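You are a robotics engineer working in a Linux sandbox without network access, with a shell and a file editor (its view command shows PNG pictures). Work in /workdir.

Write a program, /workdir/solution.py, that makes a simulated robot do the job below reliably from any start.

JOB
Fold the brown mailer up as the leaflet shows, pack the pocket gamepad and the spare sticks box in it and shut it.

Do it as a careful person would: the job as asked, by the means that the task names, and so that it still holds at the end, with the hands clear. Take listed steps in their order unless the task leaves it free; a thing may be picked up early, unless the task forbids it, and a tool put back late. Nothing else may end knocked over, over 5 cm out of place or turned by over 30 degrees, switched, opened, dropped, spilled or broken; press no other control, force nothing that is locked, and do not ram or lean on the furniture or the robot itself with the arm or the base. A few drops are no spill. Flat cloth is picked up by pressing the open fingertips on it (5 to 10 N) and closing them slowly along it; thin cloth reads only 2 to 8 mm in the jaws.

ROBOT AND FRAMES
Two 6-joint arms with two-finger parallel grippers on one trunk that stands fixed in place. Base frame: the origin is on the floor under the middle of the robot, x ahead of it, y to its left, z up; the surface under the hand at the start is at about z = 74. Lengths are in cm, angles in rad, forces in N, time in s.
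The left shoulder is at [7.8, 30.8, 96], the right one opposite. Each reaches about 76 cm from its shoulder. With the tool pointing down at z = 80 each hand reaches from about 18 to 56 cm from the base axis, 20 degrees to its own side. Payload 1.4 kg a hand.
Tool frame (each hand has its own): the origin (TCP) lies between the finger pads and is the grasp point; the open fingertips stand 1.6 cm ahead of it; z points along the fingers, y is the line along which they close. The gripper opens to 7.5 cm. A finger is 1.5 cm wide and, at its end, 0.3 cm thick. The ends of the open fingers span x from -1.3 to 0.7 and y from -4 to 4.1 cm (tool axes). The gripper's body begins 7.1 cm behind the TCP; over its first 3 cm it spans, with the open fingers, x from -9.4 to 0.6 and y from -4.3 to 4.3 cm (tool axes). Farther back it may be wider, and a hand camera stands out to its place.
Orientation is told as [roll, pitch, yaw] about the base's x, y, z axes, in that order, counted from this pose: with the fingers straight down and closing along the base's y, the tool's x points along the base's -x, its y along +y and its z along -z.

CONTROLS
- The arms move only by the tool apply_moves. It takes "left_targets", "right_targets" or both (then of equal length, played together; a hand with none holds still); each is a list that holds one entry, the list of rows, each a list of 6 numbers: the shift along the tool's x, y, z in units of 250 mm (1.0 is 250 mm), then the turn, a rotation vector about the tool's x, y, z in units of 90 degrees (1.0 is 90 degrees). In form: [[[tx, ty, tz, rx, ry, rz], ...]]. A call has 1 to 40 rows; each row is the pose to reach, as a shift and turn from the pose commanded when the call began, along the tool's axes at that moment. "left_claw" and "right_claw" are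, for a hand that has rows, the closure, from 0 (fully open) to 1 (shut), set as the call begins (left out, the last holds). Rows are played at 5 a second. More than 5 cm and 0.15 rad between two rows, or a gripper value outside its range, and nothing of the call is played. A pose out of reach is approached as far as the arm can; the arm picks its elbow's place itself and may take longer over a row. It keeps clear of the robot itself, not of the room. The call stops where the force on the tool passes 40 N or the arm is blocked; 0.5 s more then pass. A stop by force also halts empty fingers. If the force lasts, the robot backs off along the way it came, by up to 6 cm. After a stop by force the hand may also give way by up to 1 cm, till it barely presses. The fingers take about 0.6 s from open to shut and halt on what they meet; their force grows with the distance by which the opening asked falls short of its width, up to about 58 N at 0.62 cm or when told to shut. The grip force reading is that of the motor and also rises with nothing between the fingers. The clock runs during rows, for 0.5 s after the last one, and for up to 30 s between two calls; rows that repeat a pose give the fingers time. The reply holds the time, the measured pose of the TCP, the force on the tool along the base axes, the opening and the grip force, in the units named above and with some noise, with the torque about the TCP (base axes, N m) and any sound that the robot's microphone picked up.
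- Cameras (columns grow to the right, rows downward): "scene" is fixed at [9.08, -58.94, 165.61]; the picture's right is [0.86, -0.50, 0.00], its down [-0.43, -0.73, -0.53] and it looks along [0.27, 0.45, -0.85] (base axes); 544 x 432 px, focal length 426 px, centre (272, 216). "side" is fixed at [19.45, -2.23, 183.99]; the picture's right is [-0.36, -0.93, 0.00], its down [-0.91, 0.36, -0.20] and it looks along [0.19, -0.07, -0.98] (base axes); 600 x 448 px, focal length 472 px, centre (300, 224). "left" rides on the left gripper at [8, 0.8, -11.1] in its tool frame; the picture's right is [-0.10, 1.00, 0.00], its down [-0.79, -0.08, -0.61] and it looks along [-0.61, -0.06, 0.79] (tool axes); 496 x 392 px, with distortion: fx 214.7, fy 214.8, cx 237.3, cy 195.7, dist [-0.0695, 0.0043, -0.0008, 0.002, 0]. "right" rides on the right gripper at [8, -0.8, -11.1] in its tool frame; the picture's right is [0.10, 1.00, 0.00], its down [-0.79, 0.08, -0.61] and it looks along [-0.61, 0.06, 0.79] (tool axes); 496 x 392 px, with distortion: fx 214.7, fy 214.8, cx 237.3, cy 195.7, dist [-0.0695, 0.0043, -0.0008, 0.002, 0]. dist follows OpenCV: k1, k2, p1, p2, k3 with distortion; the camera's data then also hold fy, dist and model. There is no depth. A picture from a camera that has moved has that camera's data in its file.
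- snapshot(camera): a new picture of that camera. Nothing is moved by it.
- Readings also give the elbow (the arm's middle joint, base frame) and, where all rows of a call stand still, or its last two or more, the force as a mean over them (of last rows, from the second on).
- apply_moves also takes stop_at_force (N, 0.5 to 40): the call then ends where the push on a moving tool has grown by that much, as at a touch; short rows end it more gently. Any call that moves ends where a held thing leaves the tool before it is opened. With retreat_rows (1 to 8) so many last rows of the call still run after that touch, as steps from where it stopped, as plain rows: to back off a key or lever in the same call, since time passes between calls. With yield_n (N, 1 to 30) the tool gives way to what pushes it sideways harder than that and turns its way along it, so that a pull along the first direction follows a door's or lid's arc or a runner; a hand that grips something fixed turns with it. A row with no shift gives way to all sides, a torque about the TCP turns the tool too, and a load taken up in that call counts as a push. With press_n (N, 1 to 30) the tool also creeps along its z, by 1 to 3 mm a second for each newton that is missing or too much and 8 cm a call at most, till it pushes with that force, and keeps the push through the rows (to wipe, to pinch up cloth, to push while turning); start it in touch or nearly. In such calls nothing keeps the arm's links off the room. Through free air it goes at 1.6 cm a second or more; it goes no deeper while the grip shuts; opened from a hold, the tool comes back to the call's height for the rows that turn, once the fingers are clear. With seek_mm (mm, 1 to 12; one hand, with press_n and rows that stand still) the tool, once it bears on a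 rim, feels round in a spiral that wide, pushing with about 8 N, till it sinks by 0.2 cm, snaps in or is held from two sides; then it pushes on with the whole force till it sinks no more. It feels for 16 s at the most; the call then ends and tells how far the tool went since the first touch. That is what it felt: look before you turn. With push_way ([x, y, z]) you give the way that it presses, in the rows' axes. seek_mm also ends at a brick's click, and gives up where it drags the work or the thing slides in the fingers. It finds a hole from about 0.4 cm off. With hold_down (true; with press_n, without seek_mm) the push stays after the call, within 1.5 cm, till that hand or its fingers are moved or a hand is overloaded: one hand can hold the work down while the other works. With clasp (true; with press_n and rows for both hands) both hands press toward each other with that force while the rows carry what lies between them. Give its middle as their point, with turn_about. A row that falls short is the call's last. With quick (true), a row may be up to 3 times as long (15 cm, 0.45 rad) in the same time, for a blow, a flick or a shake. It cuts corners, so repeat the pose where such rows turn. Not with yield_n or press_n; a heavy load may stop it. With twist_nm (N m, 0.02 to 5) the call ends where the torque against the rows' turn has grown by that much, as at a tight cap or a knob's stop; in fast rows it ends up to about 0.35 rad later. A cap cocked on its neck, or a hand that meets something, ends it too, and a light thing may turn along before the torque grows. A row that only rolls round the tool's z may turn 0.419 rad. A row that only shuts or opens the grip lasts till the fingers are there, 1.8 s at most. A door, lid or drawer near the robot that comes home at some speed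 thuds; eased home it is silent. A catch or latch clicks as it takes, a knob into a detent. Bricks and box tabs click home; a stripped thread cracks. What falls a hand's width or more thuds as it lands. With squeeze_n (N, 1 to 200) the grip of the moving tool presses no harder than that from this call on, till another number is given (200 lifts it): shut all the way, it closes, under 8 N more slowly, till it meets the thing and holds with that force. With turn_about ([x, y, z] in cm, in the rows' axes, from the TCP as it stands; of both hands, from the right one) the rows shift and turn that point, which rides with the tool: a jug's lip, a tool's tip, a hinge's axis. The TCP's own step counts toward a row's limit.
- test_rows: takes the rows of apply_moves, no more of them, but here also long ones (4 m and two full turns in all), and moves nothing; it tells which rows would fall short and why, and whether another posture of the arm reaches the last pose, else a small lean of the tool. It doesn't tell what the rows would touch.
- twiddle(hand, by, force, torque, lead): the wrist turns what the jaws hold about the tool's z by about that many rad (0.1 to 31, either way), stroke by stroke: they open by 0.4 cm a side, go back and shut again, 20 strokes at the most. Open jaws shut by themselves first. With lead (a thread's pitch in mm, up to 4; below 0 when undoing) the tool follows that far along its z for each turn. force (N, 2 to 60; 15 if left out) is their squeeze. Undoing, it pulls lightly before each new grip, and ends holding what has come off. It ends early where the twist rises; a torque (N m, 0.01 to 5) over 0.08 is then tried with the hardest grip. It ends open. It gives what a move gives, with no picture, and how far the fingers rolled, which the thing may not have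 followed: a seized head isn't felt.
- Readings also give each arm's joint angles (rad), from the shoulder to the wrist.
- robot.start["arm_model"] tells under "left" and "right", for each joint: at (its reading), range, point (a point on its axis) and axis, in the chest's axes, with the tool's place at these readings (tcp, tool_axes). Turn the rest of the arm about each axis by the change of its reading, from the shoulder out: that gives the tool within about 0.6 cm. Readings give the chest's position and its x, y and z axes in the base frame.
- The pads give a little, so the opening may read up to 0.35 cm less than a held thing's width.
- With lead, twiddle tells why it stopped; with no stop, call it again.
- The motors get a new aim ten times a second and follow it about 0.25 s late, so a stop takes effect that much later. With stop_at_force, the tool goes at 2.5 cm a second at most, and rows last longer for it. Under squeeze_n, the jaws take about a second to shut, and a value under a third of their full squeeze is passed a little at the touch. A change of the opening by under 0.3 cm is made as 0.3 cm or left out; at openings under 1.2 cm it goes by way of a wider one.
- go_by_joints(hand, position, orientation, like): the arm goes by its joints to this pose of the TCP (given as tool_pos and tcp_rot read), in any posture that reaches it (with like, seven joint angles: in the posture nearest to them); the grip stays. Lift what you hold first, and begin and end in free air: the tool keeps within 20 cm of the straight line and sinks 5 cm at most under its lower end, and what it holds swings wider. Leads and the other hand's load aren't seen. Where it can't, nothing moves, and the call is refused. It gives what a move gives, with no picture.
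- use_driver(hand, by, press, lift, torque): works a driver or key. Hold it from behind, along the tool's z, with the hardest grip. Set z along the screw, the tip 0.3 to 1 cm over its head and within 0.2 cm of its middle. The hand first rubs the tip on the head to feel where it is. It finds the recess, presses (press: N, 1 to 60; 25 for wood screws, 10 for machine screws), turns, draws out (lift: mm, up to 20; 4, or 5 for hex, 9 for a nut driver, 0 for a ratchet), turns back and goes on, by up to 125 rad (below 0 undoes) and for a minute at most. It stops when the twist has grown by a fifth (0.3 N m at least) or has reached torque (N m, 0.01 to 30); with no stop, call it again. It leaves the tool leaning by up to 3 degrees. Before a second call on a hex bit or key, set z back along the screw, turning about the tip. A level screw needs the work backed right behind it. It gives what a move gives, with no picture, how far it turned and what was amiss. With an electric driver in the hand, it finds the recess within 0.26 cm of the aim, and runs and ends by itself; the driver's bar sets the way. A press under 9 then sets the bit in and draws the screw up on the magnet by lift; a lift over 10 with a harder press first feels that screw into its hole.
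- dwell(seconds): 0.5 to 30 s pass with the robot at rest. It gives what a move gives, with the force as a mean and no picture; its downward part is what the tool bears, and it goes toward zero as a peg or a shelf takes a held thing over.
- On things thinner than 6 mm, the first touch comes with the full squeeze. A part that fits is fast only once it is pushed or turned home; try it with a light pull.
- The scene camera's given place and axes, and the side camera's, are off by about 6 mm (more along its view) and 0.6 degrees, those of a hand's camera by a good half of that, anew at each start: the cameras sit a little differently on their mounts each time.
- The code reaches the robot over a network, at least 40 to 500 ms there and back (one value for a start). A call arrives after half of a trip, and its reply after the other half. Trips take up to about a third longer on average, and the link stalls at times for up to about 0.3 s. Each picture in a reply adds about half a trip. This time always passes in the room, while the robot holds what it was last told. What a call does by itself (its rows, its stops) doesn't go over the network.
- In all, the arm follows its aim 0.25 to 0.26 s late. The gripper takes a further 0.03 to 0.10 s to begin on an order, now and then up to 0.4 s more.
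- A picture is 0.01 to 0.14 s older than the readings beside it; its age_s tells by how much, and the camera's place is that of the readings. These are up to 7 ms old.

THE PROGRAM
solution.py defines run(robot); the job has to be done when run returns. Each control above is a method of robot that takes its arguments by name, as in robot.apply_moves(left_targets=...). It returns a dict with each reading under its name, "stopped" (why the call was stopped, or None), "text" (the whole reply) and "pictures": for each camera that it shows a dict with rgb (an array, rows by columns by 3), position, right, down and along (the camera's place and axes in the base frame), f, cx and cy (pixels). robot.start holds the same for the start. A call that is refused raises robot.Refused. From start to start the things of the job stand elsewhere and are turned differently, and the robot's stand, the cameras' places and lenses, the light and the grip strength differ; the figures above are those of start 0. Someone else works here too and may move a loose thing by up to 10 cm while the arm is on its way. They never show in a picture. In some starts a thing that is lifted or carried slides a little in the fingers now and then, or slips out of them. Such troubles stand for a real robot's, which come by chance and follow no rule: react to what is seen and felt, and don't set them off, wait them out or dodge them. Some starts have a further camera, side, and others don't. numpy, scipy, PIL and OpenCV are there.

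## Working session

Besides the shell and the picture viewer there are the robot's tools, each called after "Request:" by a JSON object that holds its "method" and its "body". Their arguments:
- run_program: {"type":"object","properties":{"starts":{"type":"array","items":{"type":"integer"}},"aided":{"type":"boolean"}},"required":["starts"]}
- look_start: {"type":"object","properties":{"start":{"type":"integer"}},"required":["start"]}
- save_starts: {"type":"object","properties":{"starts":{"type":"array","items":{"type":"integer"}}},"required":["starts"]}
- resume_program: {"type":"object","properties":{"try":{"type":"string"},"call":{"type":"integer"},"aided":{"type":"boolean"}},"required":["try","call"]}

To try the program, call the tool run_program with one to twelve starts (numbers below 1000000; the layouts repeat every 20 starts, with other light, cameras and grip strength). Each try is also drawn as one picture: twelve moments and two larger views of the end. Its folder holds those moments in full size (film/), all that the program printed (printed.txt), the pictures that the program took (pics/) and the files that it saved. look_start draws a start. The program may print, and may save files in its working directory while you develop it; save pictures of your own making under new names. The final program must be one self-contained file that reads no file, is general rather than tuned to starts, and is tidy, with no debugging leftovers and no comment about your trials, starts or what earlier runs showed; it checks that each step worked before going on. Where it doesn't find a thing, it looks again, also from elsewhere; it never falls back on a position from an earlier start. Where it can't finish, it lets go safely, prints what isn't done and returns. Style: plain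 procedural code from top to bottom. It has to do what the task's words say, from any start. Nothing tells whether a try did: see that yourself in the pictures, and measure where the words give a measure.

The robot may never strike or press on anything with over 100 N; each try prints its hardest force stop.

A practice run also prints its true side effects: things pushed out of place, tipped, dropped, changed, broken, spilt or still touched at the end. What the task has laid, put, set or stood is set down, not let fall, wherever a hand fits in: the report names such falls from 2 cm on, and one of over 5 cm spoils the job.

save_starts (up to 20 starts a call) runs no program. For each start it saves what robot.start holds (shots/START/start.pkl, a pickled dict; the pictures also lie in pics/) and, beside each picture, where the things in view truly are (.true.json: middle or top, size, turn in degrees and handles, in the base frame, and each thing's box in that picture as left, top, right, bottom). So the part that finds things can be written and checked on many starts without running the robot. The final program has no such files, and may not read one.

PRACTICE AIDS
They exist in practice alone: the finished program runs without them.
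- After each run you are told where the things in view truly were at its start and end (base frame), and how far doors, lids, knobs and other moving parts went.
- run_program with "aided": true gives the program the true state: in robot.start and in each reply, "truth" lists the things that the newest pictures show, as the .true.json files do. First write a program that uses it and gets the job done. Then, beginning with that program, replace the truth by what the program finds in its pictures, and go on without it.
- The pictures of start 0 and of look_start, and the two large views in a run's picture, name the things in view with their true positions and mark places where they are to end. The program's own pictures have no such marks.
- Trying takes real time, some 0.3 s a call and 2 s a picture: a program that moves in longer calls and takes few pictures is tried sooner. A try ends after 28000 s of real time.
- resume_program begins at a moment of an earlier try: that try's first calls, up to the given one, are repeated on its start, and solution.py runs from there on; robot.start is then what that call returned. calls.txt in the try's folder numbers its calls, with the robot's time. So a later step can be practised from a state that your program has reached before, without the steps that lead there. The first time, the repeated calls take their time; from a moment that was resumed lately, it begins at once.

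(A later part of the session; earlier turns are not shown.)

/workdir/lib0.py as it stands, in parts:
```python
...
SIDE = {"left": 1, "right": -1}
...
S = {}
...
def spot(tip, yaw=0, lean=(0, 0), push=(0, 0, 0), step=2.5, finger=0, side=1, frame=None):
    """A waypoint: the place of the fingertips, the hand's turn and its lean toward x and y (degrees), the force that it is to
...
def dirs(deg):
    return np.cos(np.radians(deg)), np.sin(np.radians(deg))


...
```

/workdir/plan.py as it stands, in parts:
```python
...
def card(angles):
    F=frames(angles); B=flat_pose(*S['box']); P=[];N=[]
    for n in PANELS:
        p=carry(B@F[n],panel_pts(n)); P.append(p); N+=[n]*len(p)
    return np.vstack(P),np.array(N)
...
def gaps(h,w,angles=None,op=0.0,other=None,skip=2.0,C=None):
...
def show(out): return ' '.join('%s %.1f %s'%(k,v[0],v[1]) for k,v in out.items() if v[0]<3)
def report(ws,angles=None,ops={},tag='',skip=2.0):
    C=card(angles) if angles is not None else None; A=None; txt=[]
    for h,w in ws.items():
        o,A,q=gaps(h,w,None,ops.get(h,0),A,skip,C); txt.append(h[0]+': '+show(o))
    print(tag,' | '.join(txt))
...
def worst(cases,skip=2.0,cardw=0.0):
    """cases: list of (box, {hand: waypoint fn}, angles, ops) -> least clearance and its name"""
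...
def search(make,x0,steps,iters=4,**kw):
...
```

```bash
cd /workdir; cat plan.py geo.py mock.py st.py mont.py; cat t/p2.py; cat runs/033_start12/printed.txt; ls runs/033_start12 runs/033_start12/film
```

```text
import pickle, numpy as np, cv2, itertools
import lib0 as L, geo
from lib0 import *
np.set_printoptions(precision=1,suppress=True,linewidth=200)
class R: start=pickle.load(open('/workdir/shots/12/start.pkl','rb'))
begin(R); S['box']=np.array([35.,0,0])
for h in HANDS: S['errors'][h]=S['errors'][h]*0
_pp={}
def panel_pts(n,d=0.35):
    if n not in _pp:
        o=np.array(PANELS[n][3],np.float32); lo,hi=o.min(0),o.max(0)
        g=np.array([(x,y) for x in np.linspace(lo[0],hi[0],int((hi[0]-lo[0])/d)+2) for y in np.linspace(lo[1],hi[1],int((hi[1]-lo[1])/d)+2)])
        g=g[[cv2.pointPolygonTest(o,(float(x),float(y)),True)>-0.02 for x,y in g]]
        _pp[n]=np.c_[g,np.full(len(g),0.15)]
    return _pp[n]
def card(angles):
    F=frames(angles); B=flat_pose(*S['box']); P=[];N=[]
    for n in PANELS:
        p=carry(B@F[n],panel_pts(n)); P.append(p); N+=[n]*len(p)
    return np.vstack(P),np.array(N)
def arm(h,w,op=0.0,cmd=False):
    q,m=ik(h,tool(w))
    if cmd:
        T,p,a=fk(h,q); q=q+np.cross(a,carry(T,TIP+[0,w[10],0])-p)@w[6:9]/100/STIFFNESS
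    lim=S['arm'][h]['range']; margin=np.degrees(np.minimum(q-lim[:,0],lim[:,1]-q)); 
    return q,m,margin,geo.cloud(h,q,op)
def gaps(h,w,angles=None,op=0.0,other=None,skip=2.0,C=None):
    q,m,margin,A=arm(h,w,op)
    out={'reach':(-m if m>0.1 else margin.min()/5,'J%d'%margin.argmin())}
    out['trunk']=geo.trunk_gap(A)
    T=tool(w); depth=1.6-carry(inv(T),A[0])[:,2]
    far=depth>skip
    k=np.argmin(np.where(depth>4,A[0][:,2],99)); out['table']=(A[0][k,2]-74.3,A[1][k])
    if angles is not None or C is not None:
        C=card(angles) if C is None else C
        d,a,b=geo.arm_gap((A[0][far],A[1][far]),C); out['card']=(d-0.15,a+'/'+b)
    if other is not None:
        d,a,b=geo.arm_gap(A,other); out['arms']=(d-1,a+'/'+b)
    return out,A,q
def show(out): return ' '.join('%s %.1f %s'%(k,v[0],v[1]) for k,v in out.items() if v[0]<3)
def report(ws,angles=None,ops={},tag='',skip=2.0):
    C=card(angles) if angles is not None else None; A=None; txt=[]
    for h,w in ws.items():
        o,A,q=gaps(h,w,None,ops.get(h,0),A,skip,C); txt.append(h[0]+': '+show(o))
    print(tag,' | '.join(txt))
def draw(ws,angles,ops={},views=((-90,0),(0,0),(-90,89),(-135,30)),sc=9,centre=None):
    P=[card(angles)[0]]; names=card(angles)[1]; ids=np.array([list(PANELS).index(n) for n in names])
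    col=[np.c_[60+ids*37%60,130+ids*53%70,190+ids*29%50]]
    for h,w in ws.items():
        A=arm(h,w,ops.get(h,0))[3]; P.append(A[0]); k=np.array([sum(map(ord,n))*31%70 for n in A[1]])
        col.append(np.c_[k+(170 if h=='left' else 40),k+70,k+(40 if h=='left' else 170)])
    P=np.vstack(P)-(np.r_[S['box'][:2],84] if centre is None else centre); col=np.vstack(col); ims=[]
    for az,el in views:
        a,e=np.radians([az,el]); r=np.array([np.cos(a),np.sin(a),0]); f=np.array([-np.sin(a)*np.cos(e),np.cos(a)*np.cos(e),-np.sin(e)]); u=np.cross(r,f)
        im=np.full((340,460,3),255,np.uint8)
        for i in np.argsort(-P@f): cv2.circle(im,(int(230+sc*P[i]@r),int(200-sc*P[i]@u)),2,tuple(int(c) for c in col[i]),-1)
        ims.append(im)
    return np.hstack(ims)
def save(ims): cv2.imwrite('/workdir/t/a.png',np.vstack(ims))

def worst(cases,skip=2.0,cardw=0.0):
    """cases: list of (box, {hand: waypoint fn}, angles, ops) -> least clearance and its name"""
    best=(9,'')
    for ws,C,ops in cases:
        A={}
        for h,w in ws.items():
            o,cl,q=gaps(h,w,None,ops.get(h,0),None,skip,C)
            q,m,mg,A[h]=arm(h,w,ops.get(h,0),True)
            o['cmdtrunk']=geo.trunk_gap(A[h]); o['cmdreach']=(mg.min()/5,'J%d'%mg.argmin())
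            for k,v in o.items():
                d=v[0]+(cardw if k=='card' else -1.0 if 'trunk' in k else 0)
                if d<best[0]: best=(d,h[0]+' '+k+' '+str(v[1]))
        if len(A)==2:
            d,a,b=geo.arm_gap(A['left'],A['right'])
            if d-1<best[0]: best=(d-1,'arms '+a+'/'+b)
    return best
def search(make,x0,steps,iters=4,**kw):
    x=np.array(x0,float); f=worst(make(x),**kw); steps=np.array(steps,float)
    for it in range(iters):
        imp=True
        while imp:
            imp=False
            for i in range(len(x)):
                if steps[i]==0: continue
                for sg in (1,-1):
                    y=x.copy(); y[i]+=sg*steps[i]; g=worst(make(y),**kw)
                    if g[0]>f[0]+0.03: x,f,imp=y,g,True; break
        steps/=2
    return x,f
import numpy as np
from scipy.spatial import ConvexHull, cKDTree
import lib0 as L
from lib0 import pose,carry,inv,fk,S,rot
def surf(V,d=0.5):
    V=np.array(V,float); out=[]
    for t in ConvexHull(V).simplices:
        a,b,c=V[t]; n=int(max(np.linalg.norm(a-b),np.linalg.norm(a-c),np.linalg.norm(b-c))/d)+1
        i,j=np.meshgrid(np.arange(n+1),np.arange(n+1)); k=i+j<=n
        out.append(a+np.outer(i[k]/n,b-a)+np.outer(j[k]/n,c-a))
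    P=np.vstack(out); _,u=np.unique(np.round(P/(d*0.8)).astype(int),axis=0,return_index=True)
    return np.vstack([P[u],V])
def box(x,y,z): return [(a,b,c) for a in x for b in y for c in z]
def cyl(ax,c,r,lo,hi):
    t=np.arange(12)*np.pi/6; o=[]
    for e in (lo,hi):
        P=np.zeros((12,3)); P[:,(ax+1)%3]=r*np.cos(t); P[:,(ax+2)%3]=r*np.sin(t); P[:,ax]=e; o.append(P+c)
    return np.vstack(o)
FING=[[(.55,0,1.6),(-.5,0,1.6),(.55,.2,1.6),(-.5,.2,1.6),(.6,0,-1),(.6,.7,-1),(-2.5,0,-1),(-2.5,.3,-1)],
      [(.6,0,-1),(.6,.7,-1),(-2.5,0,-1),(-2.5,.3,-1),(.6,0,-5.2),(.6,2.5,-5.2),(-5.6,0,-5.2),(-5.6,2.2,-5.2)],
      box((-9,.6),(0,2.5),(-5.2,-6.3))]
BODY={'plate':box((-8.6,-.3),(-4.2,4.2),(-6.8,-8.8)),'motor':cyl(2,(-4.4,0,0),2.9,-8.8,-19.3),
      'stick':box((-2,8.5),(-.5,.5),(-11.8,-12.8))}
def camera(h): return carry(pose((8.9,.8*L.SIDE[h],-12.2),rot('y',-37.6)),box((-1.25,1.25),(-1.25,1.25),(-1.25,1.25)))
L5={'j6':cyl(0,(0,0,-7.4),3,3.5,8.6),'j5':cyl(1,(0,0,0),3.1,-3.6,3.6),'neck':box((-1,4.5),(-3,3),(0,-4.5))}
FORE={'fore':box((0,22),(-3.2,3.2),(-2.3,2.3))}
_c={}
def pieces(h,q,opening=0.0,T=None):
    N,p,a=fk(h,q)
    G=np.eye(4) if T is None else T@inv(N)
    out={}
    for k,V in enumerate(FING):
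        for s in (1,-1): out['f%d%+d'%(k,s)]=(N@pose((0,s*opening/2,0),np.diag([1,s,1])),V)
    for k,V in BODY.items(): out[k]=(N,V)
    out['cam'+h[0]]=(N,camera(h))
    x=a[4]*L.SIDE[h]; y=a[3]; F=pose(p[3],np.c_[x,y,np.cross(x,y)])
    for k,V in L5.items(): out[k]=(F,V)
    x=p[2]-p[3]; x/=np.linalg.norm(x); x=L.expm(a[3]*0.2)@x
    out['fore']=(pose(p[3],np.c_[x,y,np.cross(x,y)]),FORE['fore'])
    return {k:(G@F,V) for k,(F,V) in out.items()}
def cloud(h,q,opening=0.0,T=None):
    P=[];N=[]
    for k,(F,V) in pieces(h,q,opening,T).items():
        if k not in _c: _c[k]=surf(V,0.3 if k[:2]=='f0' else 0.6)
        P.append(carry(F,_c[k])); N+=[k]*len(_c[k])
    return np.vstack(P),np.array(N)
def arm_gap(A,B):
    d,i=cKDTree(B[0]).query(A[0],distance_upper_bound=8); k=np.argmin(d)
    return (d[k],A[1][k],B[1][i[k]]) if np.isfinite(d[k]) else (8,'','')
TR=[16.0,78.5,85.3]
def trunk_gap(A,TR=TR):
    P=A[0]; d=np.hypot(np.maximum(P[:,0]-TR[0],0),np.maximum(np.maximum(TR[1]-P[:,2],P[:,2]-TR[2]),0)); k=np.argmin(d)
    return d[k],A[1][k]
import sys,os,pickle,numpy as np,io,contextlib
sys.path.insert(0,'/workdir')
import solution as P
from solution import *
os.makedirs('/tmp/mk',exist_ok=True); os.chdir('/tmp/mk')
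class Mock:
    class Refused(Exception): pass
    def __init__(s):
        s.r0=pickle.load(open('/workdir/shots/12/start.pkl','rb')); s._n=1; s.t=0
        if hasattr(P,'SAVED'): S.update(pickle.loads(zlib.decompress(base64.b64decode(SAVED))))
        s.q={h:S['told'][h].copy() for h in HANDS}; s.open={h:7.5 for h in HANDS}; s.trace=[]
        s.start=s.reply()
    def box(s):
        B=S['box']
        return B if np.shape(B)==(3,) else [B[0,3],B[1,3],np.degrees(np.arctan2(B[1,0],B[0,0]))]
    def reply(s):
        r=dict(s.r0); r.update(time_s=s.t,text='',truth=[dict(name='brown mailer',centre=[*s.box()[:2],74],yaw=s.box()[2]-90,tilt=0)]); s._n+=1; s.t+=0.3
        for h in HANDS: r[h+'_joint angles']=np.insert(joints_for(h,tool(S['goal'][h]),S['aim'][h])[0] if np.shape(S['goal'][h])==(11,) and np.any(S['goal'][h][6:9]) else s.q[h],2,0); r[h+'_opening']=s.open[h]
        return r
    def apply_moves(s,**a):
        rows={}
        for h in HANDS:
            if h+'_claw' in a: s.open[h]=7.5*(1-a[h+"_claw"]) if a.get("squeeze_n",200)>100 or a[h+"_claw"]<1 else getattr(P,"MOCK_W",7.0)
            if h+'_targets' in a:
                T0=fk(h,s.q[h])[0]; rows[h]=[]; q=s.q[h]
                for r in a[h+'_targets'][0]:
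                    q,m=ik(h,T0@pose(np.array(r[:3])*25,expm(np.array(r[3:])*np.pi/2)),q); rows[h].append(q)
        for i in range(len(next(iter(rows.values())))):
            for h in rows: s.q[h]=rows[h][i]
            s.t+=0.2; s.trace.append((s._n,dict(s.q),dict(s.open)))
        s.t+=0.5
        return s.reply()
    def go_by_joints(s,hand,position,orientation,like):
        s.q[hand]=np.array(like)[JOINTS]; s.t+=1.5; s.trace.append((s._n,dict(s.q),dict(s.open))); return s.reply()
    def dwell(s,seconds): s.t+=seconds; return s.reply()
    def snapshot(s,camera): return s.reply()
m=Mock()
buf=io.StringIO()
try:
    with contextlib.redirect_stdout(buf): P.run(m)
except Exception:
    print(buf.getvalue()[-300:]); raise
print('mock ok: time %.0f calls %d'%(m.t,m._n))
for h in HANDS:
    Q=np.array([t[1][h] for t in m.trace]); print(h,'min',Q.min(0),'max',Q.max(0))
pickle.dump(m.trace,open('/tmp/mk/trace.pkl','wb'))

import geo,lib0
lib0.S.update(S)
bad={}
for n,q,op in m.trace:
    C={h:geo.cloud(h,q[h],op[h]) for h in HANDS}
    for h in HANDS:
        d,k=geo.trunk_gap(C[h]); key=(n,h+' trunk')
        if d<1.4 and d<bad.get(key,(9,))[0]: bad[key]=(round(float(d),1),str(k))
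        k=(C[h][0][:,2]<75)&~np.char.startswith(C[h][1],'f0')&~np.char.startswith(C[h][1],'f1')
        if k.any() and len(sys.argv)>1: bad[(n,h+' table')]=(round(float(C[h][0][k,2].min()-74),1),str(C[h][1][k][0]))
    d,a,b=geo.arm_gap(C['left'],C['right'])
    if d<2 and d<bad.get((n,'arms'),(9,))[0]: bad[(n,'arms')]=(round(float(d),1),str(a),str(b))
for k,v in bad.items(): print('  NEAR',k,v)
import sys,glob,pickle,zlib,base64
run=sys.argv[1].split('_')
d=glob.glob(f'/workdir/runs/{int(run[0]):03d}_*'+('start'+run[1] if len(run)>1 else ''))[0]
b=open(d+f'/state_{sys.argv[2]}.pkl','rb').read()
s=pickle.loads(b); print(d,'call',s['_n'],'t',s['_t'])
open('/workdir/src/saved.py','w').write('\n\nSAVED = "%s"\n'%base64.b64encode(zlib.compress(b)).decode())
import sys,pickle,glob,cv2,numpy as np
def load(run):
    run=str(run).split('_'); d=glob.glob(f'/workdir/runs/{int(run[0]):03d}_*'+('start'+run[1] if len(run)>1 else ''))[0]
    return [pickle.load(open(f,'rb')) for f in sorted(glob.glob(d+'/**/snap*.pkl',recursive=True))]
def mont(ims,cols,out='/workdir/t/a.png',size=None):
    if size is None: size=(ims[0].shape[1],ims[0].shape[0])
    ims=[cv2.resize(i,size,interpolation=cv2.INTER_CUBIC if size[0]>i.shape[1] else cv2.INTER_AREA) for i in ims]
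    while len(ims)%cols: ims.append(np.zeros_like(ims[0]))
    cv2.imwrite(out,np.vstack([np.hstack(ims[i:i+cols]) for i in range(0,len(ims),cols)]))
if __name__=='__main__':
    L=load(sys.argv[1]); cols=int(sys.argv[2]); sc=float(sys.argv[3])
    idx=range(len(L)) if len(sys.argv)<5 else eval('np.r_['+sys.argv[4]+']')
    ims=[]
    for i in idx:
        im=L[i]['pic']['rgb'][:,:,::-1].copy()
        im=(255*(im/255.)**0.8).astype(np.uint8)
        im=cv2.resize(im,(int(496*sc),int(392*sc)),interpolation=cv2.INTER_CUBIC if sc>=1 else cv2.INTER_AREA)
        cv2.putText(im,f"{i} {L[i]['cam'][0]} {L[i]['tag']}",(4,16),0,0.5,(0,255,255),1)
        ims.append(im)
    mont(ims,cols)
import sys; sys.path.insert(0,'/workdir')
from plan import *
for yb in (-8,0,8):
  for xb in (24.5,26,28,30):
    S['box']=np.array([xb,yb,0.]); out=[]
    for a in (24,30,36,42):
        w=spot((4.6,11.3,0.22),-90,(-a,0),(-6,0,-21),finger=-3.4,side=-1)
        q,m,mg,A=arm('right',w,6.8,True); d=geo.trunk_gap(A); d0=geo.trunk_gap(arm('right',w,6.8)[3]); out.append('%.1f/%.1f %s J%d %.0f'%(d[0],d0[0],d[1],mg.argmin(),mg.min()))
    print(yb,xb,out)
slid (30.6,-2.0,-0.3) t=52 (31.2,-1.8,0.0,0.0)  | l(-0.3,12.5,0.4) off(-0.0,0.5,0.1) F(3,2,5) r(-0.2,-12.6,0.5) off(0.8,0.4,0.2) F(3,1,8)
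slid (30.5,-2.0,-0.4) t=54 (31.2,-1.8,0.0,0.0)  | l(-0.3,12.5,0.3) off(-0.1,0.5,0.0) F(-1,5,11) r(-0.2,-12.6,0.4) off(0.7,0.4,0.1) F(6,1,8)
slid t=58 (31.2,-1.8,0.0,0.0)  | l(0.3,12.5,5.3) off(0.3,-0.0,-0.0) F(-1,-0,-2) r(0.3,-12.3,5.3) off(0.3,0.2,-0.0) F(-0,0,-2)
down f+(4.24,-11.37,0.14) f-(11.69,-11.34,-0.16) t=65 (31.2,-1.8,0.0,0.0)  | r(5.4,-11.4,0.1) off(-0.4,-0.1,-0.1) F(2,2,31) w7.46 g0
squeeze f+(4.45,-11.40,0.07) f-(11.17,-11.41,-0.21) t=67 (31.3,-1.8,0.0,0.0)  | r(5.3,-11.4,0.0) off(-0.4,-0.1,-0.2) F(3,2,28) w6.73 g11
top f+(4.68,-11.42,0.27) f-(9.88,-11.48,3.83) t=72 (31.3,-1.8,0.0,1.0) back=39 backR=11 outerR=1 | r(4.5,-11.4,0.1) off(0.1,-0.1,-0.1) F(8,1,23) w6.30 g10
True
MARK cracked call 17 t 78.7
over f+(15.01,-8.65,4.89) f-(22.33,-9.78,3.76) t=86 (31.4,-2.0,0.0,0.0) back=10 lid=-2 | r(22.3,-9.8,3.8) off(-0.2,0.1,-0.0) F(-7,-2,-1) w7.49 g0
down f+(14.83,-8.80,2.36) f-(22.16,-9.92,1.27) t=88 (31.4,-2.0,0.0,0.0) back=10 lid=-2 | r(22.2,-9.9,1.3) off(0.4,-0.1,-0.4) F(6,1,-1) w7.49 g0
begun f+(13.83,-8.95,5.92) f-(21.20,-10.00,5.10) t=90 (31.4,-2.0,0.0,0.0) back=21 lid=2 | r(21.2,-10.0,5.1) off(0.7,-0.2,0.3) F(13,1,1) w7.49 g1
48 f+(10.61,-9.48,10.57) f-(18.06,-10.17,10.23) t=91 (31.4,-2.0,0.0,0.0) back=40 lid=4 tuck=-12 | r(18.1,-10.2,10.2) off(1.6,-0.3,-0.2) F(9,-0,1) w7.49 g1
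94 f+(1.18,-10.38,14.95) f-(8.61,-10.49,15.89) t=94 (31.4,-2.0,0.0,0.0) back=74 lid=8 tuck=-10 wingR=18 | r(8.6,-10.5,15.9) off(4.1,-0.6,3.3) F(7,-4,9) w7.49 g1
free f+(10.74,-9.51,14.96) f-(18.15,-10.25,14.15) t=96 (31.4,-2.0,0.0,0.0) back=30 lid=1 tuck=-4 wingR=5 | r(18.2,-10.2,14.1) off(0.1,-0.4,-0.2) F(-1,0,-2) w7.49 g0
up t=103 (31.5,-2.0,0.0,0.0) back=30 frontR=1 lid=1 | l(1.2,1.8,5.4) off(0.4,-0.2,0.1) F(0,0,-2) r(-0.4,-15.8,7.9) off(-0.4,0.2,-0.1) F(3,2,-2)
MARK up call 30 t 104.6
runs/033_start12:
calls.txt
film
film.png
pics
printed.txt
snap000.pkl
snap001.pkl
solution.py
state_cracked.pkl
state_up.pkl

runs/033_start12/film:
00_42s.png
01_48s.png
02_54s.png
03_60s.png
04_67s.png
05_72s.png
06_77s.png
07_83s.png
08_90s.png
09_97s.png
10_102s.png
11_105s.png
```

View /workdir/start0/pics/000_scene.png

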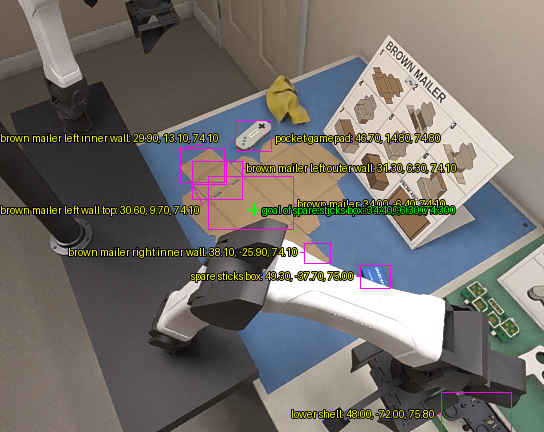

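```bash
cd /workdir; python3 -c "
import cv2,numpy as np
ims=[cv2.imread('runs/033_start12/film/'+n) for n in ('07_83s.png','08_90s.png','09_97s.png','10_102s.png')]
print(ims[0].shape)
cv2.imwrite('t/a.png',np.vstack([np.hstack(ims[:2]),np.hstack(ims[2:])]))
"
```

```text
(400, 640, 3)
```

View /workdir/t/a.png

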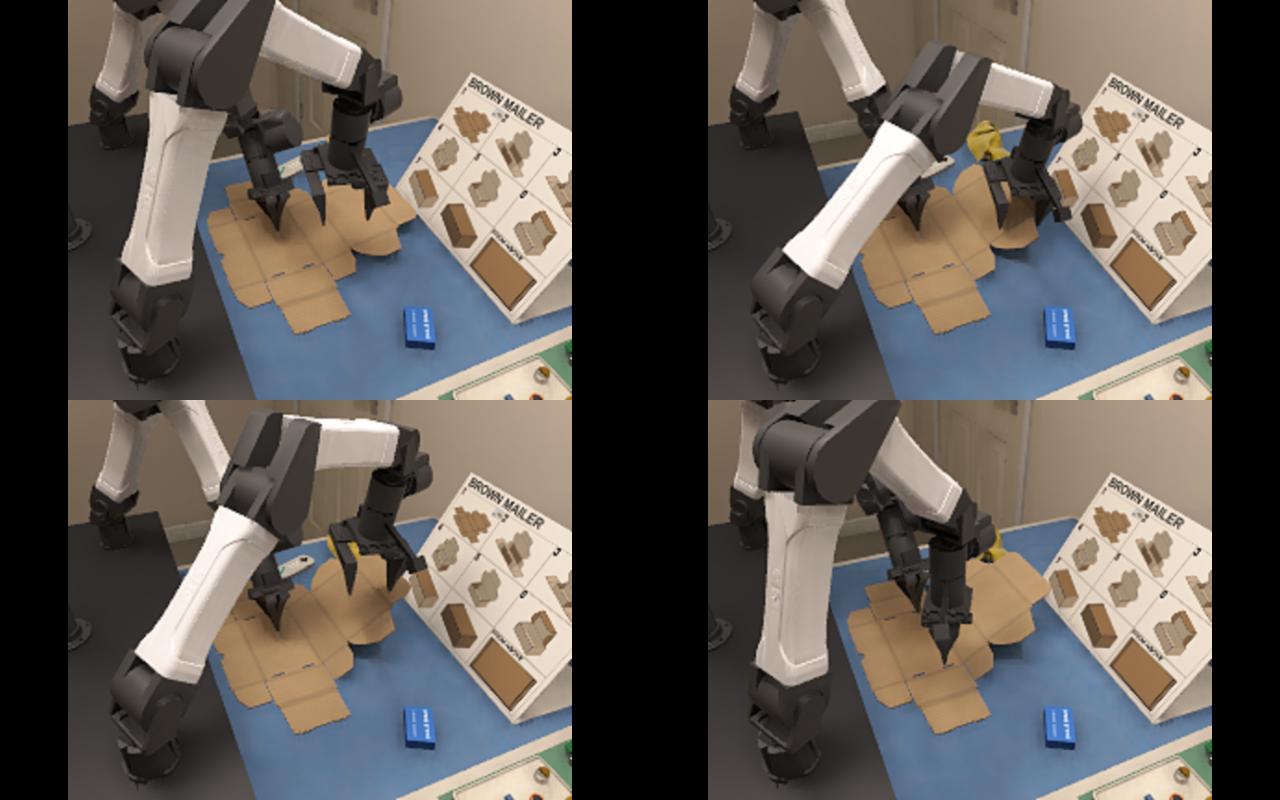

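```bash
cd /workdir; cat src/arm.py src/cam.py src/model.py src/fit0.py src/calib.py > lib0.py; cat > t/p3.py <<'E'
import sys; sys.path.insert(0,'/workdir')
from plan import *
S['box']=np.array([31.4,-2,0.])
def old(hand, angle, depth, y=9.85,width=7.5):
    c, s = dirs(angle); low = np.clip((80 - angle) / 65, 0, 1)
    return spot((5.66 + 16.15 * c, y, 16.15 * s - depth), -90 + 10 * low, (3 + 3 * low, 4 + 12 * low),(0,0,0), 2.5, width / 2, SIDE[hand])
def new(hand, angle, depth, yaw, lean, y=9.7,width=7.5):
    c, s = dirs(angle)
    return spot((5.66 + 16.4 * c, y, 16.4 * s - depth), yaw, lean,(0,0,0), 2.5, -width / 2, SIDE[hand])
hold=spot((0.8,2,0.3),-90,(-5,33),(0,0,-12),side=1)
for a in (12,25,40,55,70,85):
    report({'right':old('right',a,1.5)},{'back':a},{'right':7.5},'old %d'%a)
for box in ((31.4,-2,0),(30,4,0),(30,-6,0),(27,0,0),(33,-2,0)):
  S['box']=np.array(box,float); print(box)
  hold=spot((0.8,2,0.3),-90,(-5,33),(0,0,-12),side=1)
  for a in (12,25,40,55,70,85,100):
    report({'left':hold,'right':new('right',a,1.5,85-a*0.15,(5,3))},{'back':a},{'right':7.5},'new %d'%a)
E
python3 t/p3.py
```

```text
old 12 r: card 0.5 f0-1/lid
old 25 r: card 0.2 f0-1/lid
old 40 r: card 0.0 f0-1/tuck
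old 55 r: card -0.1 f0-1/tuck
old 70 r: card -0.1 f0-1/tuck
old 85 r: card -0.1 f1-1/tuck
(31.4, -2, 0)
new 12 l: card 1.3 f0-1/floor | r: card 0.4 f0+1/lid
new 25 l: card 1.3 f0-1/floor | r: card 0.3 f0+1/lid
new 40 l: card 1.3 f0-1/floor | r: card 0.3 f0+1/lid
new 55 l: card 1.3 f0-1/floor | r: card 0.3 f0+1/lid
new 70 l: card 1.3 f0-1/floor | r: card 0.4 f0+1/lid
new 85 l: card 0.3 j6/tuck | r: card 0.4 f1+1/lid
new 100 l: card -0.1 plate/lid | r: card 0.5 f0+1/lid
(30, 4, 0)
new 12 l: card 1.3 f0-1/floor | r: reach 2.4 J5 card 0.4 f0+1/lid
new 25 l: card 1.3 f0-1/floor | r: reach 2.7 J5 card 0.3 f0+1/lid
new 40 l: card 1.3 f0-1/floor | r: card 0.3 f0+1/lid
new 55 l: card 1.3 f0-1/floor | r: card 0.3 f0+1/lid
new 70 l: card 1.3 f0-1/floor | r: card 0.4 f0+1/lid
new 85 l: card -0.0 j6/tuck | r: card 0.4 f1+1/lid
new 100 l: card -0.1 plate/lid | r: reach 2.8 J5 card 0.5 f0+1/lid
(30, -6, 0)
new 12 l: card 1.3 f0-1/floor | r: card 0.4 f0+1/lid
new 25 l: card 1.3 f0-1/floor | r: card 0.3 f0+1/lid
new 40 l: card 1.3 f0-1/floor | r: card 0.3 f0+1/lid
new 55 l: card 1.3 f0-1/floor | r: card 0.3 f0+1/lid
new 70 l: card 1.3 f0-1/floor | r: card 0.4 f0+1/lid
new 85 l: card 0.9 j6/tuck | r: card 0.4 f1+1/lid
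new 100 l: card -0.1 plate/lid | r: card 0.5 f0+1/lid
(27, 0, 0)
new 12 l: card 1.3 f0-1/floor | r: card 0.4 f0+1/lid
new 25 l: card 1.3 f0-1/floor | r: card 0.3 f0+1/lid
new 40 l: card 1.3 f0-1/floor | r: card 0.3 f0+1/lid
new 55 l: card 1.3 f0-1/floor | r: card 0.3 f0+1/lid
new 70 l: card 1.3 f0-1/floor | r: card 0.4 f0+1/lid
new 85 l: card 0.6 j6/tuck | r: card 0.4 f1+1/lid
new 100 l: card -0.1 j6/tuck | r: card 0.5 f0+1/lid
(33, -2, 0)
new 12 l: card 1.3 f0-1/floor | r: card 0.4 f0+1/lid
new 25 l: card 1.3 f0-1/floor | r: card 0.3 f0+1/lid
new 40 l: card 1.3 f0-1/floor | r: card 0.3 f0+1/lid
new 55 l: card 1.3 f0-1/floor | r: card 0.3 f0+1/lid
new 70 l: card 1.3 f0-1/floor | r: card 0.4 f0+1/lid
new 85 l: card 0.2 j6/tuck | r: card 0.4 f1+1/lid
new 100 l: card -0.1 plate/lid | r: card 0.5 f0+1/lid
```

```bash
cd /workdir; cat > t/p4.py <<'E'
import sys; sys.path.insert(0,'/workdir')
from plan import *
def new(hand, angle, depth, yaw, lean, y=9.7,width=7.5):
    c, s = dirs(angle)
    return spot((5.66 + 16.4 * c, y, 16.4 * s - depth), yaw, lean,(0,0,0), 2.5, -width / 2, SIDE[hand])
for box in ((31,0,0),(27,0,0),(27,8,0),(27,-6,0)):
  S['box']=np.array(box,float); print(box)
  for hx,hy,yaw,ln in ((0.8,7,-90,(0,45)),(0.8,8.5,-90,(0,45)),(0.8,8.5,-90,(-5,40)),(0,8.5,-90,(-5,50)),(0.8,8.5,-60,(0,45)),(0.8,8.5,0,(0,45)),(0.8,8.5,90,(0,40))):
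    hold=spot((hx,hy,0.3),yaw,ln,(0,0,-12),side=1)
    cases=[({'left':hold},card({'back':a,'lid':5}),{}) for a in (80,95,110)]
    print((hx,hy,yaw,ln),worst(cases), [show(gaps('left',hold,{'back':a,'lid':5},skip=3)[0]) for a in (110,130)])
E
python3 t/p4.py
```

```text
(31, 0, 0)
(0.8, 7, -90, (0, 45)) (np.float64(-0.10368970287760759), 'l card f2+1/wingL') ['table 2.1 caml card -0.1 f2+1/wingL', 'table 2.1 caml card -0.1 f1+1/backL']
(0.8, 8.5, -90, (0, 45)) (np.float64(-0.09509826320247217), 'l card f2+1/wingL') ['table 2.1 caml card -0.1 f2+1/wingL', 'table 2.1 caml card -0.1 f1-1/wingL']
(0.8, 8.5, -90, (-5, 40)) (np.float64(-0.10812171704175536), 'l card f2+1/wingL') ['table 2.7 f1-1 card -0.1 f2+1/wingL', 'table 2.7 f1-1 card -0.1 f2-1/wingL']
(0, 8.5, -90, (-5, 50)) (np.float64(-0.08204411511827499), 'l card f2+1/wingL') ['table 0.7 caml card -0.1 f2+1/wingL', 'table 0.7 caml card -0.1 f1+1/wingL']
(0.8, 8.5, -60, (0, 45)) (np.float64(-0.12228565445390233), 'l card plate/wingL') ['table 2.2 caml card -0.1 plate/wingL', 'table 2.2 caml card -0.1 f1+1/backL']
(0.8, 8.5, 0, (0, 45)) (np.float64(-0.09988289014944851), 'l card f1+1/backL') ['table 2.0 f1+1 card -0.1 f1+1/backL', 'table 2.0 f1+1 card -0.1 f1+1/backL']
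(0.8, 8.5, 90, (0, 40)) (np.float64(-0.576028879499205), 'l table f2+1') ['reach 2.0 J5 table -0.6 f2+1 card -0.1 f2+1/innerL', 'reach 2.0 J5 table -0.6 f2+1 card -0.1 f2+1/innerL']
(27, 0, 0)
(0.8, 7, -90, (0, 45)) (np.float64(-0.10467080988283622), 'l card f2+1/wingL') ['table 2.1 caml card -0.1 f2+1/wingL', 'table 2.1 caml card -0.1 f1+1/backL']
(0.8, 8.5, -90, (0, 45)) (np.float64(-0.09784232670201201), 'l card f2+1/wingL') ['table 2.1 caml card -0.1 f2+1/wingL', 'table 2.1 caml card -0.1 f1-1/wingL']
(0.8, 8.5, -90, (-5, 40)) (np.float64(-0.10802876786973552), 'l card f2+1/wingL') ['table 2.7 f1-1 card -0.1 f2+1/wingL', 'table 2.7 f1-1 card -0.1 f2-1/wingL']
(0, 8.5, -90, (-5, 50)) (np.float64(-0.08207054886584028), 'l card f2+1/wingL') ['table 0.7 caml card -0.1 f2+1/wingL', 'table 0.7 caml card -0.1 f1+1/wingL']
(0.8, 8.5, -60, (0, 45)) (np.float64(-0.12247323722149349), 'l card plate/wingL') ['table 2.2 caml card -0.1 plate/wingL', 'table 2.2 caml card -0.1 f1+1/backL']
(0.8, 8.5, 0, (0, 45)) (np.float64(-1.0), 'l cmdtrunk caml') ['trunk 1.1 caml table 2.0 f1+1 card -0.1 f1+1/backL', 'trunk 1.1 caml table 2.0 f1+1 card -0.1 f1+1/backL']
(0.8, 8.5, 90, (0, 40)) (np.float64(-0.5760680406189067), 'l table f2+1') ['reach 1.4 J5 table -0.6 f2+1 card -0.1 f2+1/innerL', 'reach 1.4 J5 table -0.6 f2+1 card -0.1 f2+1/innerL']
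(27, 8, 0)
(0.8, 7, -90, (0, 45)) (np.float64(-0.10276993670834073), 'l card f2+1/wingL') ['table 2.1 caml card -0.1 f2+1/wingL', 'table 2.1 caml card -0.1 f1+1/backL']
(0.8, 8.5, -90, (0, 45)) (np.float64(-0.09297171397818825), 'l card f2+1/wingL') ['table 2.1 caml card -0.1 f2+1/wingL', 'table 2.1 caml card -0.1 f1-1/wingL']
(0.8, 8.5, -90, (-5, 40)) (np.float64(-0.1084145569899937), 'l card f2+1/wingL') ['table 2.7 f1-1 card -0.1 f2+1/wingL', 'table 2.7 f1-1 card -0.1 f2-1/wingL']
(0, 8.5, -90, (-5, 50)) (np.float64(-0.08107641272673811), 'l card f2+1/wingL') ['table 0.7 caml card -0.1 f2+1/wingL', 'table 0.7 caml card -0.1 f1+1/wingL']
(0.8, 8.5, -60, (0, 45)) (np.float64(-0.12154661733579211), 'l card plate/wingL') ['table 2.2 caml card -0.1 plate/wingL', 'table 2.2 caml card -0.1 f1+1/backL']
(0.8, 8.5, 0, (0, 45)) (np.float64(-0.20340916048087365), 'l cmdtrunk caml') ['trunk 1.1 caml table 2.0 f1+1 card -0.1 f1+1/backL', 'trunk 1.1 caml table 2.0 f1+1 card -0.1 f1+1/backL']
(0.8, 8.5, 90, (0, 40)) (np.float64(-0.5762026509974163), 'l table f2-1') ['table -0.6 f2-1 card -0.1 f2+1/innerL', 'table -0.6 f2-1 card -0.1 f2+1/innerL']
(27, -6, 0)
(0.8, 7, -90, (0, 45)) (np.float64(-0.10347931517527446), 'l card f2+1/wingL') ['table 2.1 caml card -0.1 f2+1/wingL', 'table 2.1 caml card -0.1 f1+1/backL']
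(0.8, 8.5, -90, (0, 45)) (np.float64(-0.09434969559796882), 'l card f2+1/wingL') ['table 2.1 caml card -0.1 f2+1/wingL', 'table 2.1 caml card -0.1 f1-1/wingL']
(0.8, 8.5, -90, (-5, 40)) (np.float64(-0.10832382061701223), 'l card f2+1/wingL') ['table 2.7 f1-1 card -0.1 f2+1/wingL', 'table 2.7 f1-1 card -0.1 f2-1/wingL']
(0, 8.5, -90, (-5, 50)) (np.float64(-0.08202647333322781), 'l card f2+1/wingL') ['table 0.7 caml card -0.1 f2+1/wingL', 'table 0.7 caml card -0.1 f1+1/wingL']
(0.8, 8.5, -60, (0, 45)) (np.float64(-0.12240693585199688), 'l card plate/wingL') ['table 2.2 caml card -0.1 plate/wingL', 'table 2.2 caml card -0.1 f1+1/backL']
(0.8, 8.5, 0, (0, 45)) (np.float64(-1.0), 'l cmdtrunk caml') ['trunk 1.1 caml table 2.0 f1+1 card -0.1 f1+1/backL', 'trunk 1.1 caml table 2.0 f1+1 card -0.1 f1+1/backL']
(0.8, 8.5, 90, (0, 40)) (np.float64(-2.325535751427771), 'l reach J5') ['reach -2.3 J5 table -0.8 f2+1 card -0.1 f2-1/innerL', 'reach -2.3 J5 table -0.8 f2+1 card -0.1 f2-1/innerL']
```

```bash
cd /workdir; cat > t/p4.py <<'E'
import sys; sys.path.insert(0,'/workdir')
from plan import *
from multiprocessing import Pool
def job(a):
  box,top,hx,x0=a
  S['box']=np.array(box,float)
  Cs=[card({'back':a,'lid':5}) for a in (top-15,top)]
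  def make(v):
    hold=spot((hx,min(v[0],9),0.3),v[1],v[2:4],(0,0,-10),side=1)
    return [({'left':hold},C,{}) for C in Cs]
  x,f=search(make,x0,[2,16,8,8],3,skip=3.5)
  return (box,top,hx,x.round(1),round(f[0],1),f[1])
if __name__=='__main__':
  J=[(b,t,hx,[7,-90,-8,40]) for b in ((31,0,0),(27,0,0)) for t in (100,110) for hx in (0,-1.5)]
  for r in Pool(4).map(job,J): print(*r)
E
nproc; time python3 t/p4.py
```

```text
2
(31, 0, 0) 100 0 [  9. -94. -16.  38.] 2.0 l card f1-1/outerL
(31, 0, 0) 100 -1.5 [  9. -98.  -8.  40.] 2.1 l card f1-1/outerL
(31, 0, 0) 110 0 [   9. -114.  -16.   52.] 1.1 l card f1-1/outerL
(31, 0, 0) 110 -1.5 [   9. -114.   -8.   50.] 1.4 l cmdtrunk plate
(27, 0, 0) 100 0 [  7.5 -82.  -16.   40. ] 0.4 l cmdtrunk plate
(27, 0, 0) 100 -1.5 [  9. -94.  -4.  40.] 1.1 l cmdtrunk plate
(27, 0, 0) 110 0 [  7. -90. -16.  42.] -0.0 l card plate/wingL
(27, 0, 0) 110 -1.5 [  7. -90.  -8.  40.] -0.1 l card plate/wingL
real	0m14.212s
user	0m27.252s
sys	0m0.312s
```

```bash
cd /workdir; cat > t/p3.py <<'E'
import sys; sys.path.insert(0,'/workdir')
from plan import *
def new(hand, angle, yaw, lean, y=9.7):
    c, s = dirs(angle); d=np.interp(angle,[10,90,130],[2,2,0]); r=np.interp(angle,[90,130],[16.5,14.3])
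    return spot((5.66 + r * c+0.3*s, y, r * s - d), yaw, lean,(0,0,0), 2.5, 0, SIDE[hand])
for box in ((31.4,-2,0),(31,6,0),(27,0,0)):
  S['box']=np.array(box,float); print(box)
  hold=spot((-1,8.8,0.3),-94,(-6,40),(0,0,-12),side=1)
  for a in (10,25,55,85,100):
    report({'left':hold,'right':new('right',a,np.interp(a,[10,100],[80,65]),(np.interp(a,[10,100],[3,8]),3))},{'back':a},{},'new %d'%a,skip=2.5)
for box in ((36.5,0,0),(36.5,6,0),(36.5,-6,0)):
  S['box']=np.array(box,float); print(box)
  hold=spot((-1,15.4,0.3),-90,(0,25),(0,0,-18),side=1)
  for a in (45,55,85,100,115,130,150,170):
    report({'left':hold,'right':new('right',a,np.interp(a,[10,100,170],[80,65,50]),(np.interp(a,[10,100],[3,8]),3))},{'back':a-8*(a>100),'lid':12*(a>100),'front':12},{'left':7.5},'new %d'%a,skip=2.5)
E
python3 t/p3.py
```

```text
(31.4, -2, 0)
new 10 l: table 2.7 f1-1 card 1.5 f0-1/outerL | r: card 0.4 f0-1/wingR
new 25 l: table 2.7 f1-1 card 1.5 f0-1/outerL | r: card 0.3 f0+1/lid
new 55 l: table 2.7 f1-1 card 1.5 f0-1/outerL | r: reach 3.0 J3 card 0.4 f0+1/lid
new 85 l: table 2.7 f1-1 card 1.5 f0-1/outerL | r: card 0.6 f0-1/lid
new 100 l: table 2.7 f1-1 card 1.5 f0-1/outerL | r: card 0.6 f0-1/wingR
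(31, 6, 0)
new 10 l: table 2.7 f1-1 card 1.5 f0-1/outerL | r: reach 2.2 J3 card 0.4 f0-1/wingR
new 25 l: table 2.7 f1-1 card 1.5 f0-1/outerL | r: reach 1.4 J3 card 0.3 f0+1/lid
new 55 l: table 2.7 f1-1 card 1.5 f0-1/outerL | r: reach 1.9 J3 card 0.4 f0+1/lid
new 85 l: table 2.7 f1-1 card 1.5 f0-1/outerL | r: card 0.6 f0-1/lid
new 100 l: table 2.7 f1-1 card 1.5 f0-1/outerL | r: card 0.6 f0-1/wingR
(27, 0, 0)
new 10 l: table 2.7 f1-1 card 1.5 f0-1/outerL | r: card 0.4 f0-1/wingR
new 25 l: table 2.7 f1-1 card 1.5 f0-1/outerL | r: card 0.3 f0+1/lid
new 55 l: table 2.7 f1-1 card 1.5 f0-1/outerL | r: card 0.4 f0+1/lid
new 85 l: table 2.7 f1-1 card 1.5 f0-1/outerL | r: card 0.6 f0-1/lid
new 100 l: table 2.7 f1-1 card 1.5 f0-1/outerL | r: card 0.6 f0-1/wingR
(36.5, 0, 0)
new 45 l: card 2.1 f1+1/innerL | r: reach -1.6 J3 card 0.3 f1+1/tuck
new 55 l: card 2.1 f1+1/innerL | r: reach -3.9 J3 card 0.5 f1-1/tuck
new 85 l: card 1.1 f2+1/wingL | r: reach 2.0 J3 card 0.6 f0-1/lid
new 100 l: card -0.1 f2+1/wingL | r: card 0.6 f0-1/wingR
new 115 l: card -0.1 plate/wingL | r: card 0.7 f0-1/wingR
new 130 l: card -0.0 plate/wingL | r: card 1.1 f0-1/wingR
new 150 l: card -0.1 f1-1/wingL | r: card 1.7 f0-1/wingR
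new 170 l: card 0.9 f0-1/wingL | r: card 1.8 f0-1/wingR
(36.5, 6, 0)
new 45 l: card 2.1 f1+1/innerL | r: reach -2.1 J3 card 0.3 f1-1/lid
new 55 l: card 2.1 f1+1/innerL | r: reach -1.5 J3 card 0.3 f1-1/tuck
new 85 l: card 1.1 f2+1/wingL | r: reach 1.0 J3 card 0.6 f0-1/lid
new 100 l: card -0.1 f2+1/wingL | r: reach 2.5 J3 card 0.6 f0-1/wingR
new 115 l: card -0.1 plate/wingL | r: card 0.7 f0-1/wingR
new 130 l: card -0.0 plate/wingL | r: card 1.1 f0-1/wingR
new 150 l: card -0.1 f1-1/wingL | r: card 1.7 f0-1/wingR
new 170 l: card 0.9 f0-1/wingL | r: card 1.8 f0-1/wingR
(36.5, -6, 0)
new 45 l: card 2.1 f1+1/innerL | r: reach -2.8 J3 card 0.6 f1+1/tuck
new 55 l: card 2.1 f1+1/innerL | r: reach 0.4 J3 card 0.4 f0+1/lid
new 85 l: card 1.1 f2+1/wingL | r: reach 2.5 J3 card 0.6 f0-1/lid
new 100 l: card -0.1 f2+1/wingL | r: card 0.6 f0-1/wingR
new 115 l: card -0.1 plate/wingL | r: card 0.7 f0-1/wingR
new 130 l: card -0.0 plate/wingL | r: card 1.1 f0-1/wingR
new 150 l: card -0.1 f1-1/wingL | r: card 1.7 f0-1/wingR
new 170 l: card 0.9 f0-1/wingL | r: card 1.8 f0-1/wingR
```

```bash
cd /workdir; cat t/lay.py | head -40; python3 t/lay.py
```

```text
import sys; sys.path.insert(0,'/workdir')
import pickle,json,numpy as np,cv2,mont
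from lib0 import *
ims=[]
for n in range(20):
    st=pickle.load(open(f'shots/{n}/start.pkl','rb')); pic=st['pictures']['side']
    k=3.6
    xs=85-np.arange(int(80*k))/k; ys=50-np.arange(int(100*k))/k
    P=np.stack(np.broadcast_arrays(xs[:,None],ys[None,:],74.0),-1)
    uv=project(pic,carry(inv(cam_pose(pic)),P.reshape(-1,3))).reshape(len(xs),len(ys),2).astype(np.float32)
    im=cv2.remap(pic['rgb'][:,:,::-1],uv[...,0]-.5,uv[...,1]-.5,cv2.INTER_LINEAR)
    for x in (15,35,55,75): cv2.line(im,(0,int((85-x)*k)),(im.shape[1],int((85-x)*k)),(0,255,0),1)
    for y in (-25,0,25): cv2.line(im,(int((50-y)*k),0),(int((50-y)*k),im.shape[0]),(0,255,0),1)
    T={}
    for c in ('side','scene'):
        for t in json.load(open(f'shots/{n}/pics/000_{c}.true.json'))['things']: T[t['name']]=t
    b=T['brown mailer']; g=T.get('pocket gamepad'); s=T.get('spare sticks box')
    B=flat_pose(*b['centre'][:2],b['yaw']+90)
    print(n,b['centre'][:2],b['yaw']+90,'pad',g and (g['centre'][:2],g['yaw'],carry(inv(B),g['centre'])[:2].round(0)),'sticks',s and (s['centre'][:2],s['yaw'],carry(inv(B),s['centre'])[:2].round(0)))
    cv2.putText(im,str(n),(5,22),0,0.8,(0,255,255),2); ims.append(im)
mont.mont(ims,5)
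0 [34.0, -6.4] 12.0 pad ([46.7, 14.8], -161.0, array([17., 18.])) sticks ([49.3, -37.7], -107.0, array([  8., -34.]))
1 [38.1, -2.0] -25.0 pad ([49.6, 25.4], -104.0, array([-1., 30.])) sticks ([53.9, -32.0], -121.0, array([ 27., -21.]))
2 [27.3, 9.7] -13.0 pad ([41.6, 34.6], 82.0, array([ 8., 27.])) sticks ([40.7, -21.1], -69.0, array([ 20., -27.]))
3 [32.8, -2.6] -9.0 pad ([52.0, 27.9], 0.0, array([14., 33.])) sticks ([52.6, -31.2], -73.0, array([ 24., -25.]))
4 [36.6, 8.2] -5.0 pad ([54.1, 38.7], 122.0, array([15., 32.])) sticks ([49.7, -18.0], -78.0, array([ 15., -25.]))
5 [34.6, -3.9] 9.0 pad ([52.9, 24.1], 139.0, array([22., 25.])) sticks ([51.3, -30.2], -90.0, array([ 12., -29.]))
6 [35.6, -0.5] -13.0 pad ([49.4, 23.7], -87.0, array([ 8., 27.])) sticks ([54.7, -34.4], -104.0, array([ 26., -29.]))
7 [24.5, 4.5] -7.0 pad ([39.0, 28.8], -94.0, array([11., 26.])) sticks ([42.5, -26.8], -122.0, array([ 22., -29.]))
8 [30.5, -8.3] 12.0 pad ([45.3, 20.2], 141.0, array([20., 25.])) sticks ([45.1, -37.2], -70.0, array([  8., -31.]))
9 [33.0, -2.5] 23.0 pad ([54.3, 24.2], 72.0, array([30., 16.])) sticks ([53.6, -34.3], -108.0, array([  7., -37.]))
10 [34.0, 16.7] 7.0 pad ([45.3, 39.8], -54.0, array([14., 22.])) sticks ([47.5, -12.3], -97.0, array([ 10., -30.]))
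11 [29.2, -4.8] -27.0 pad ([46.8, 22.1], 4.0, array([ 3., 32.])) sticks ([45.8, -38.5], -86.0, array([ 30., -22.]))
12 [32.8, -0.5] 3.0 pad ([43.8, 21.8], -158.0, array([12., 22.])) sticks ([45.4, -32.0], -119.0, array([ 11., -32.]))
13 [40.9, 4.9] -4.0 pad ([54.0, 25.6], 118.0, array([12., 22.])) sticks ([54.8, -21.9], -82.0, array([ 16., -26.]))
14 [32.4, 6.5] -10.0 pad ([48.9, 26.4], -73.0, array([13., 22.])) sticks ([49.4, -21.7], -83.0, array([ 22., -25.]))
15 [28.4, -1.4] 32.0 pad ([43.1, 25.2], -94.0, array([27., 15.])) sticks ([43.7, -27.6], -105.0, array([ -1., -30.]))
16 [42.1, 11.4] -19.0 pad ([57.1, 39.0], -34.0, array([ 5., 31.])) sticks ([58.4, -20.0], -87.0, array([ 26., -24.]))
17 [28.5, 13.4] 1.0 pad ([48.2, 31.8], 142.0, array([20., 18.])) sticks ([47.9, -12.1], -92.0, array([ 19., -26.]))
18 [28.4, 1.3] -35.0 pad ([43.6, 31.4], -162.0, array([-5., 33.])) sticks ([47.0, -27.1], -96.0, array([ 32., -13.]))
19 [33.3, 7.1] 6.0 pad ([50.5, 32.4], -11.0, array([20., 23.])) sticks ([51.0, -17.7], -86.0, array([ 15., -27.]))
```

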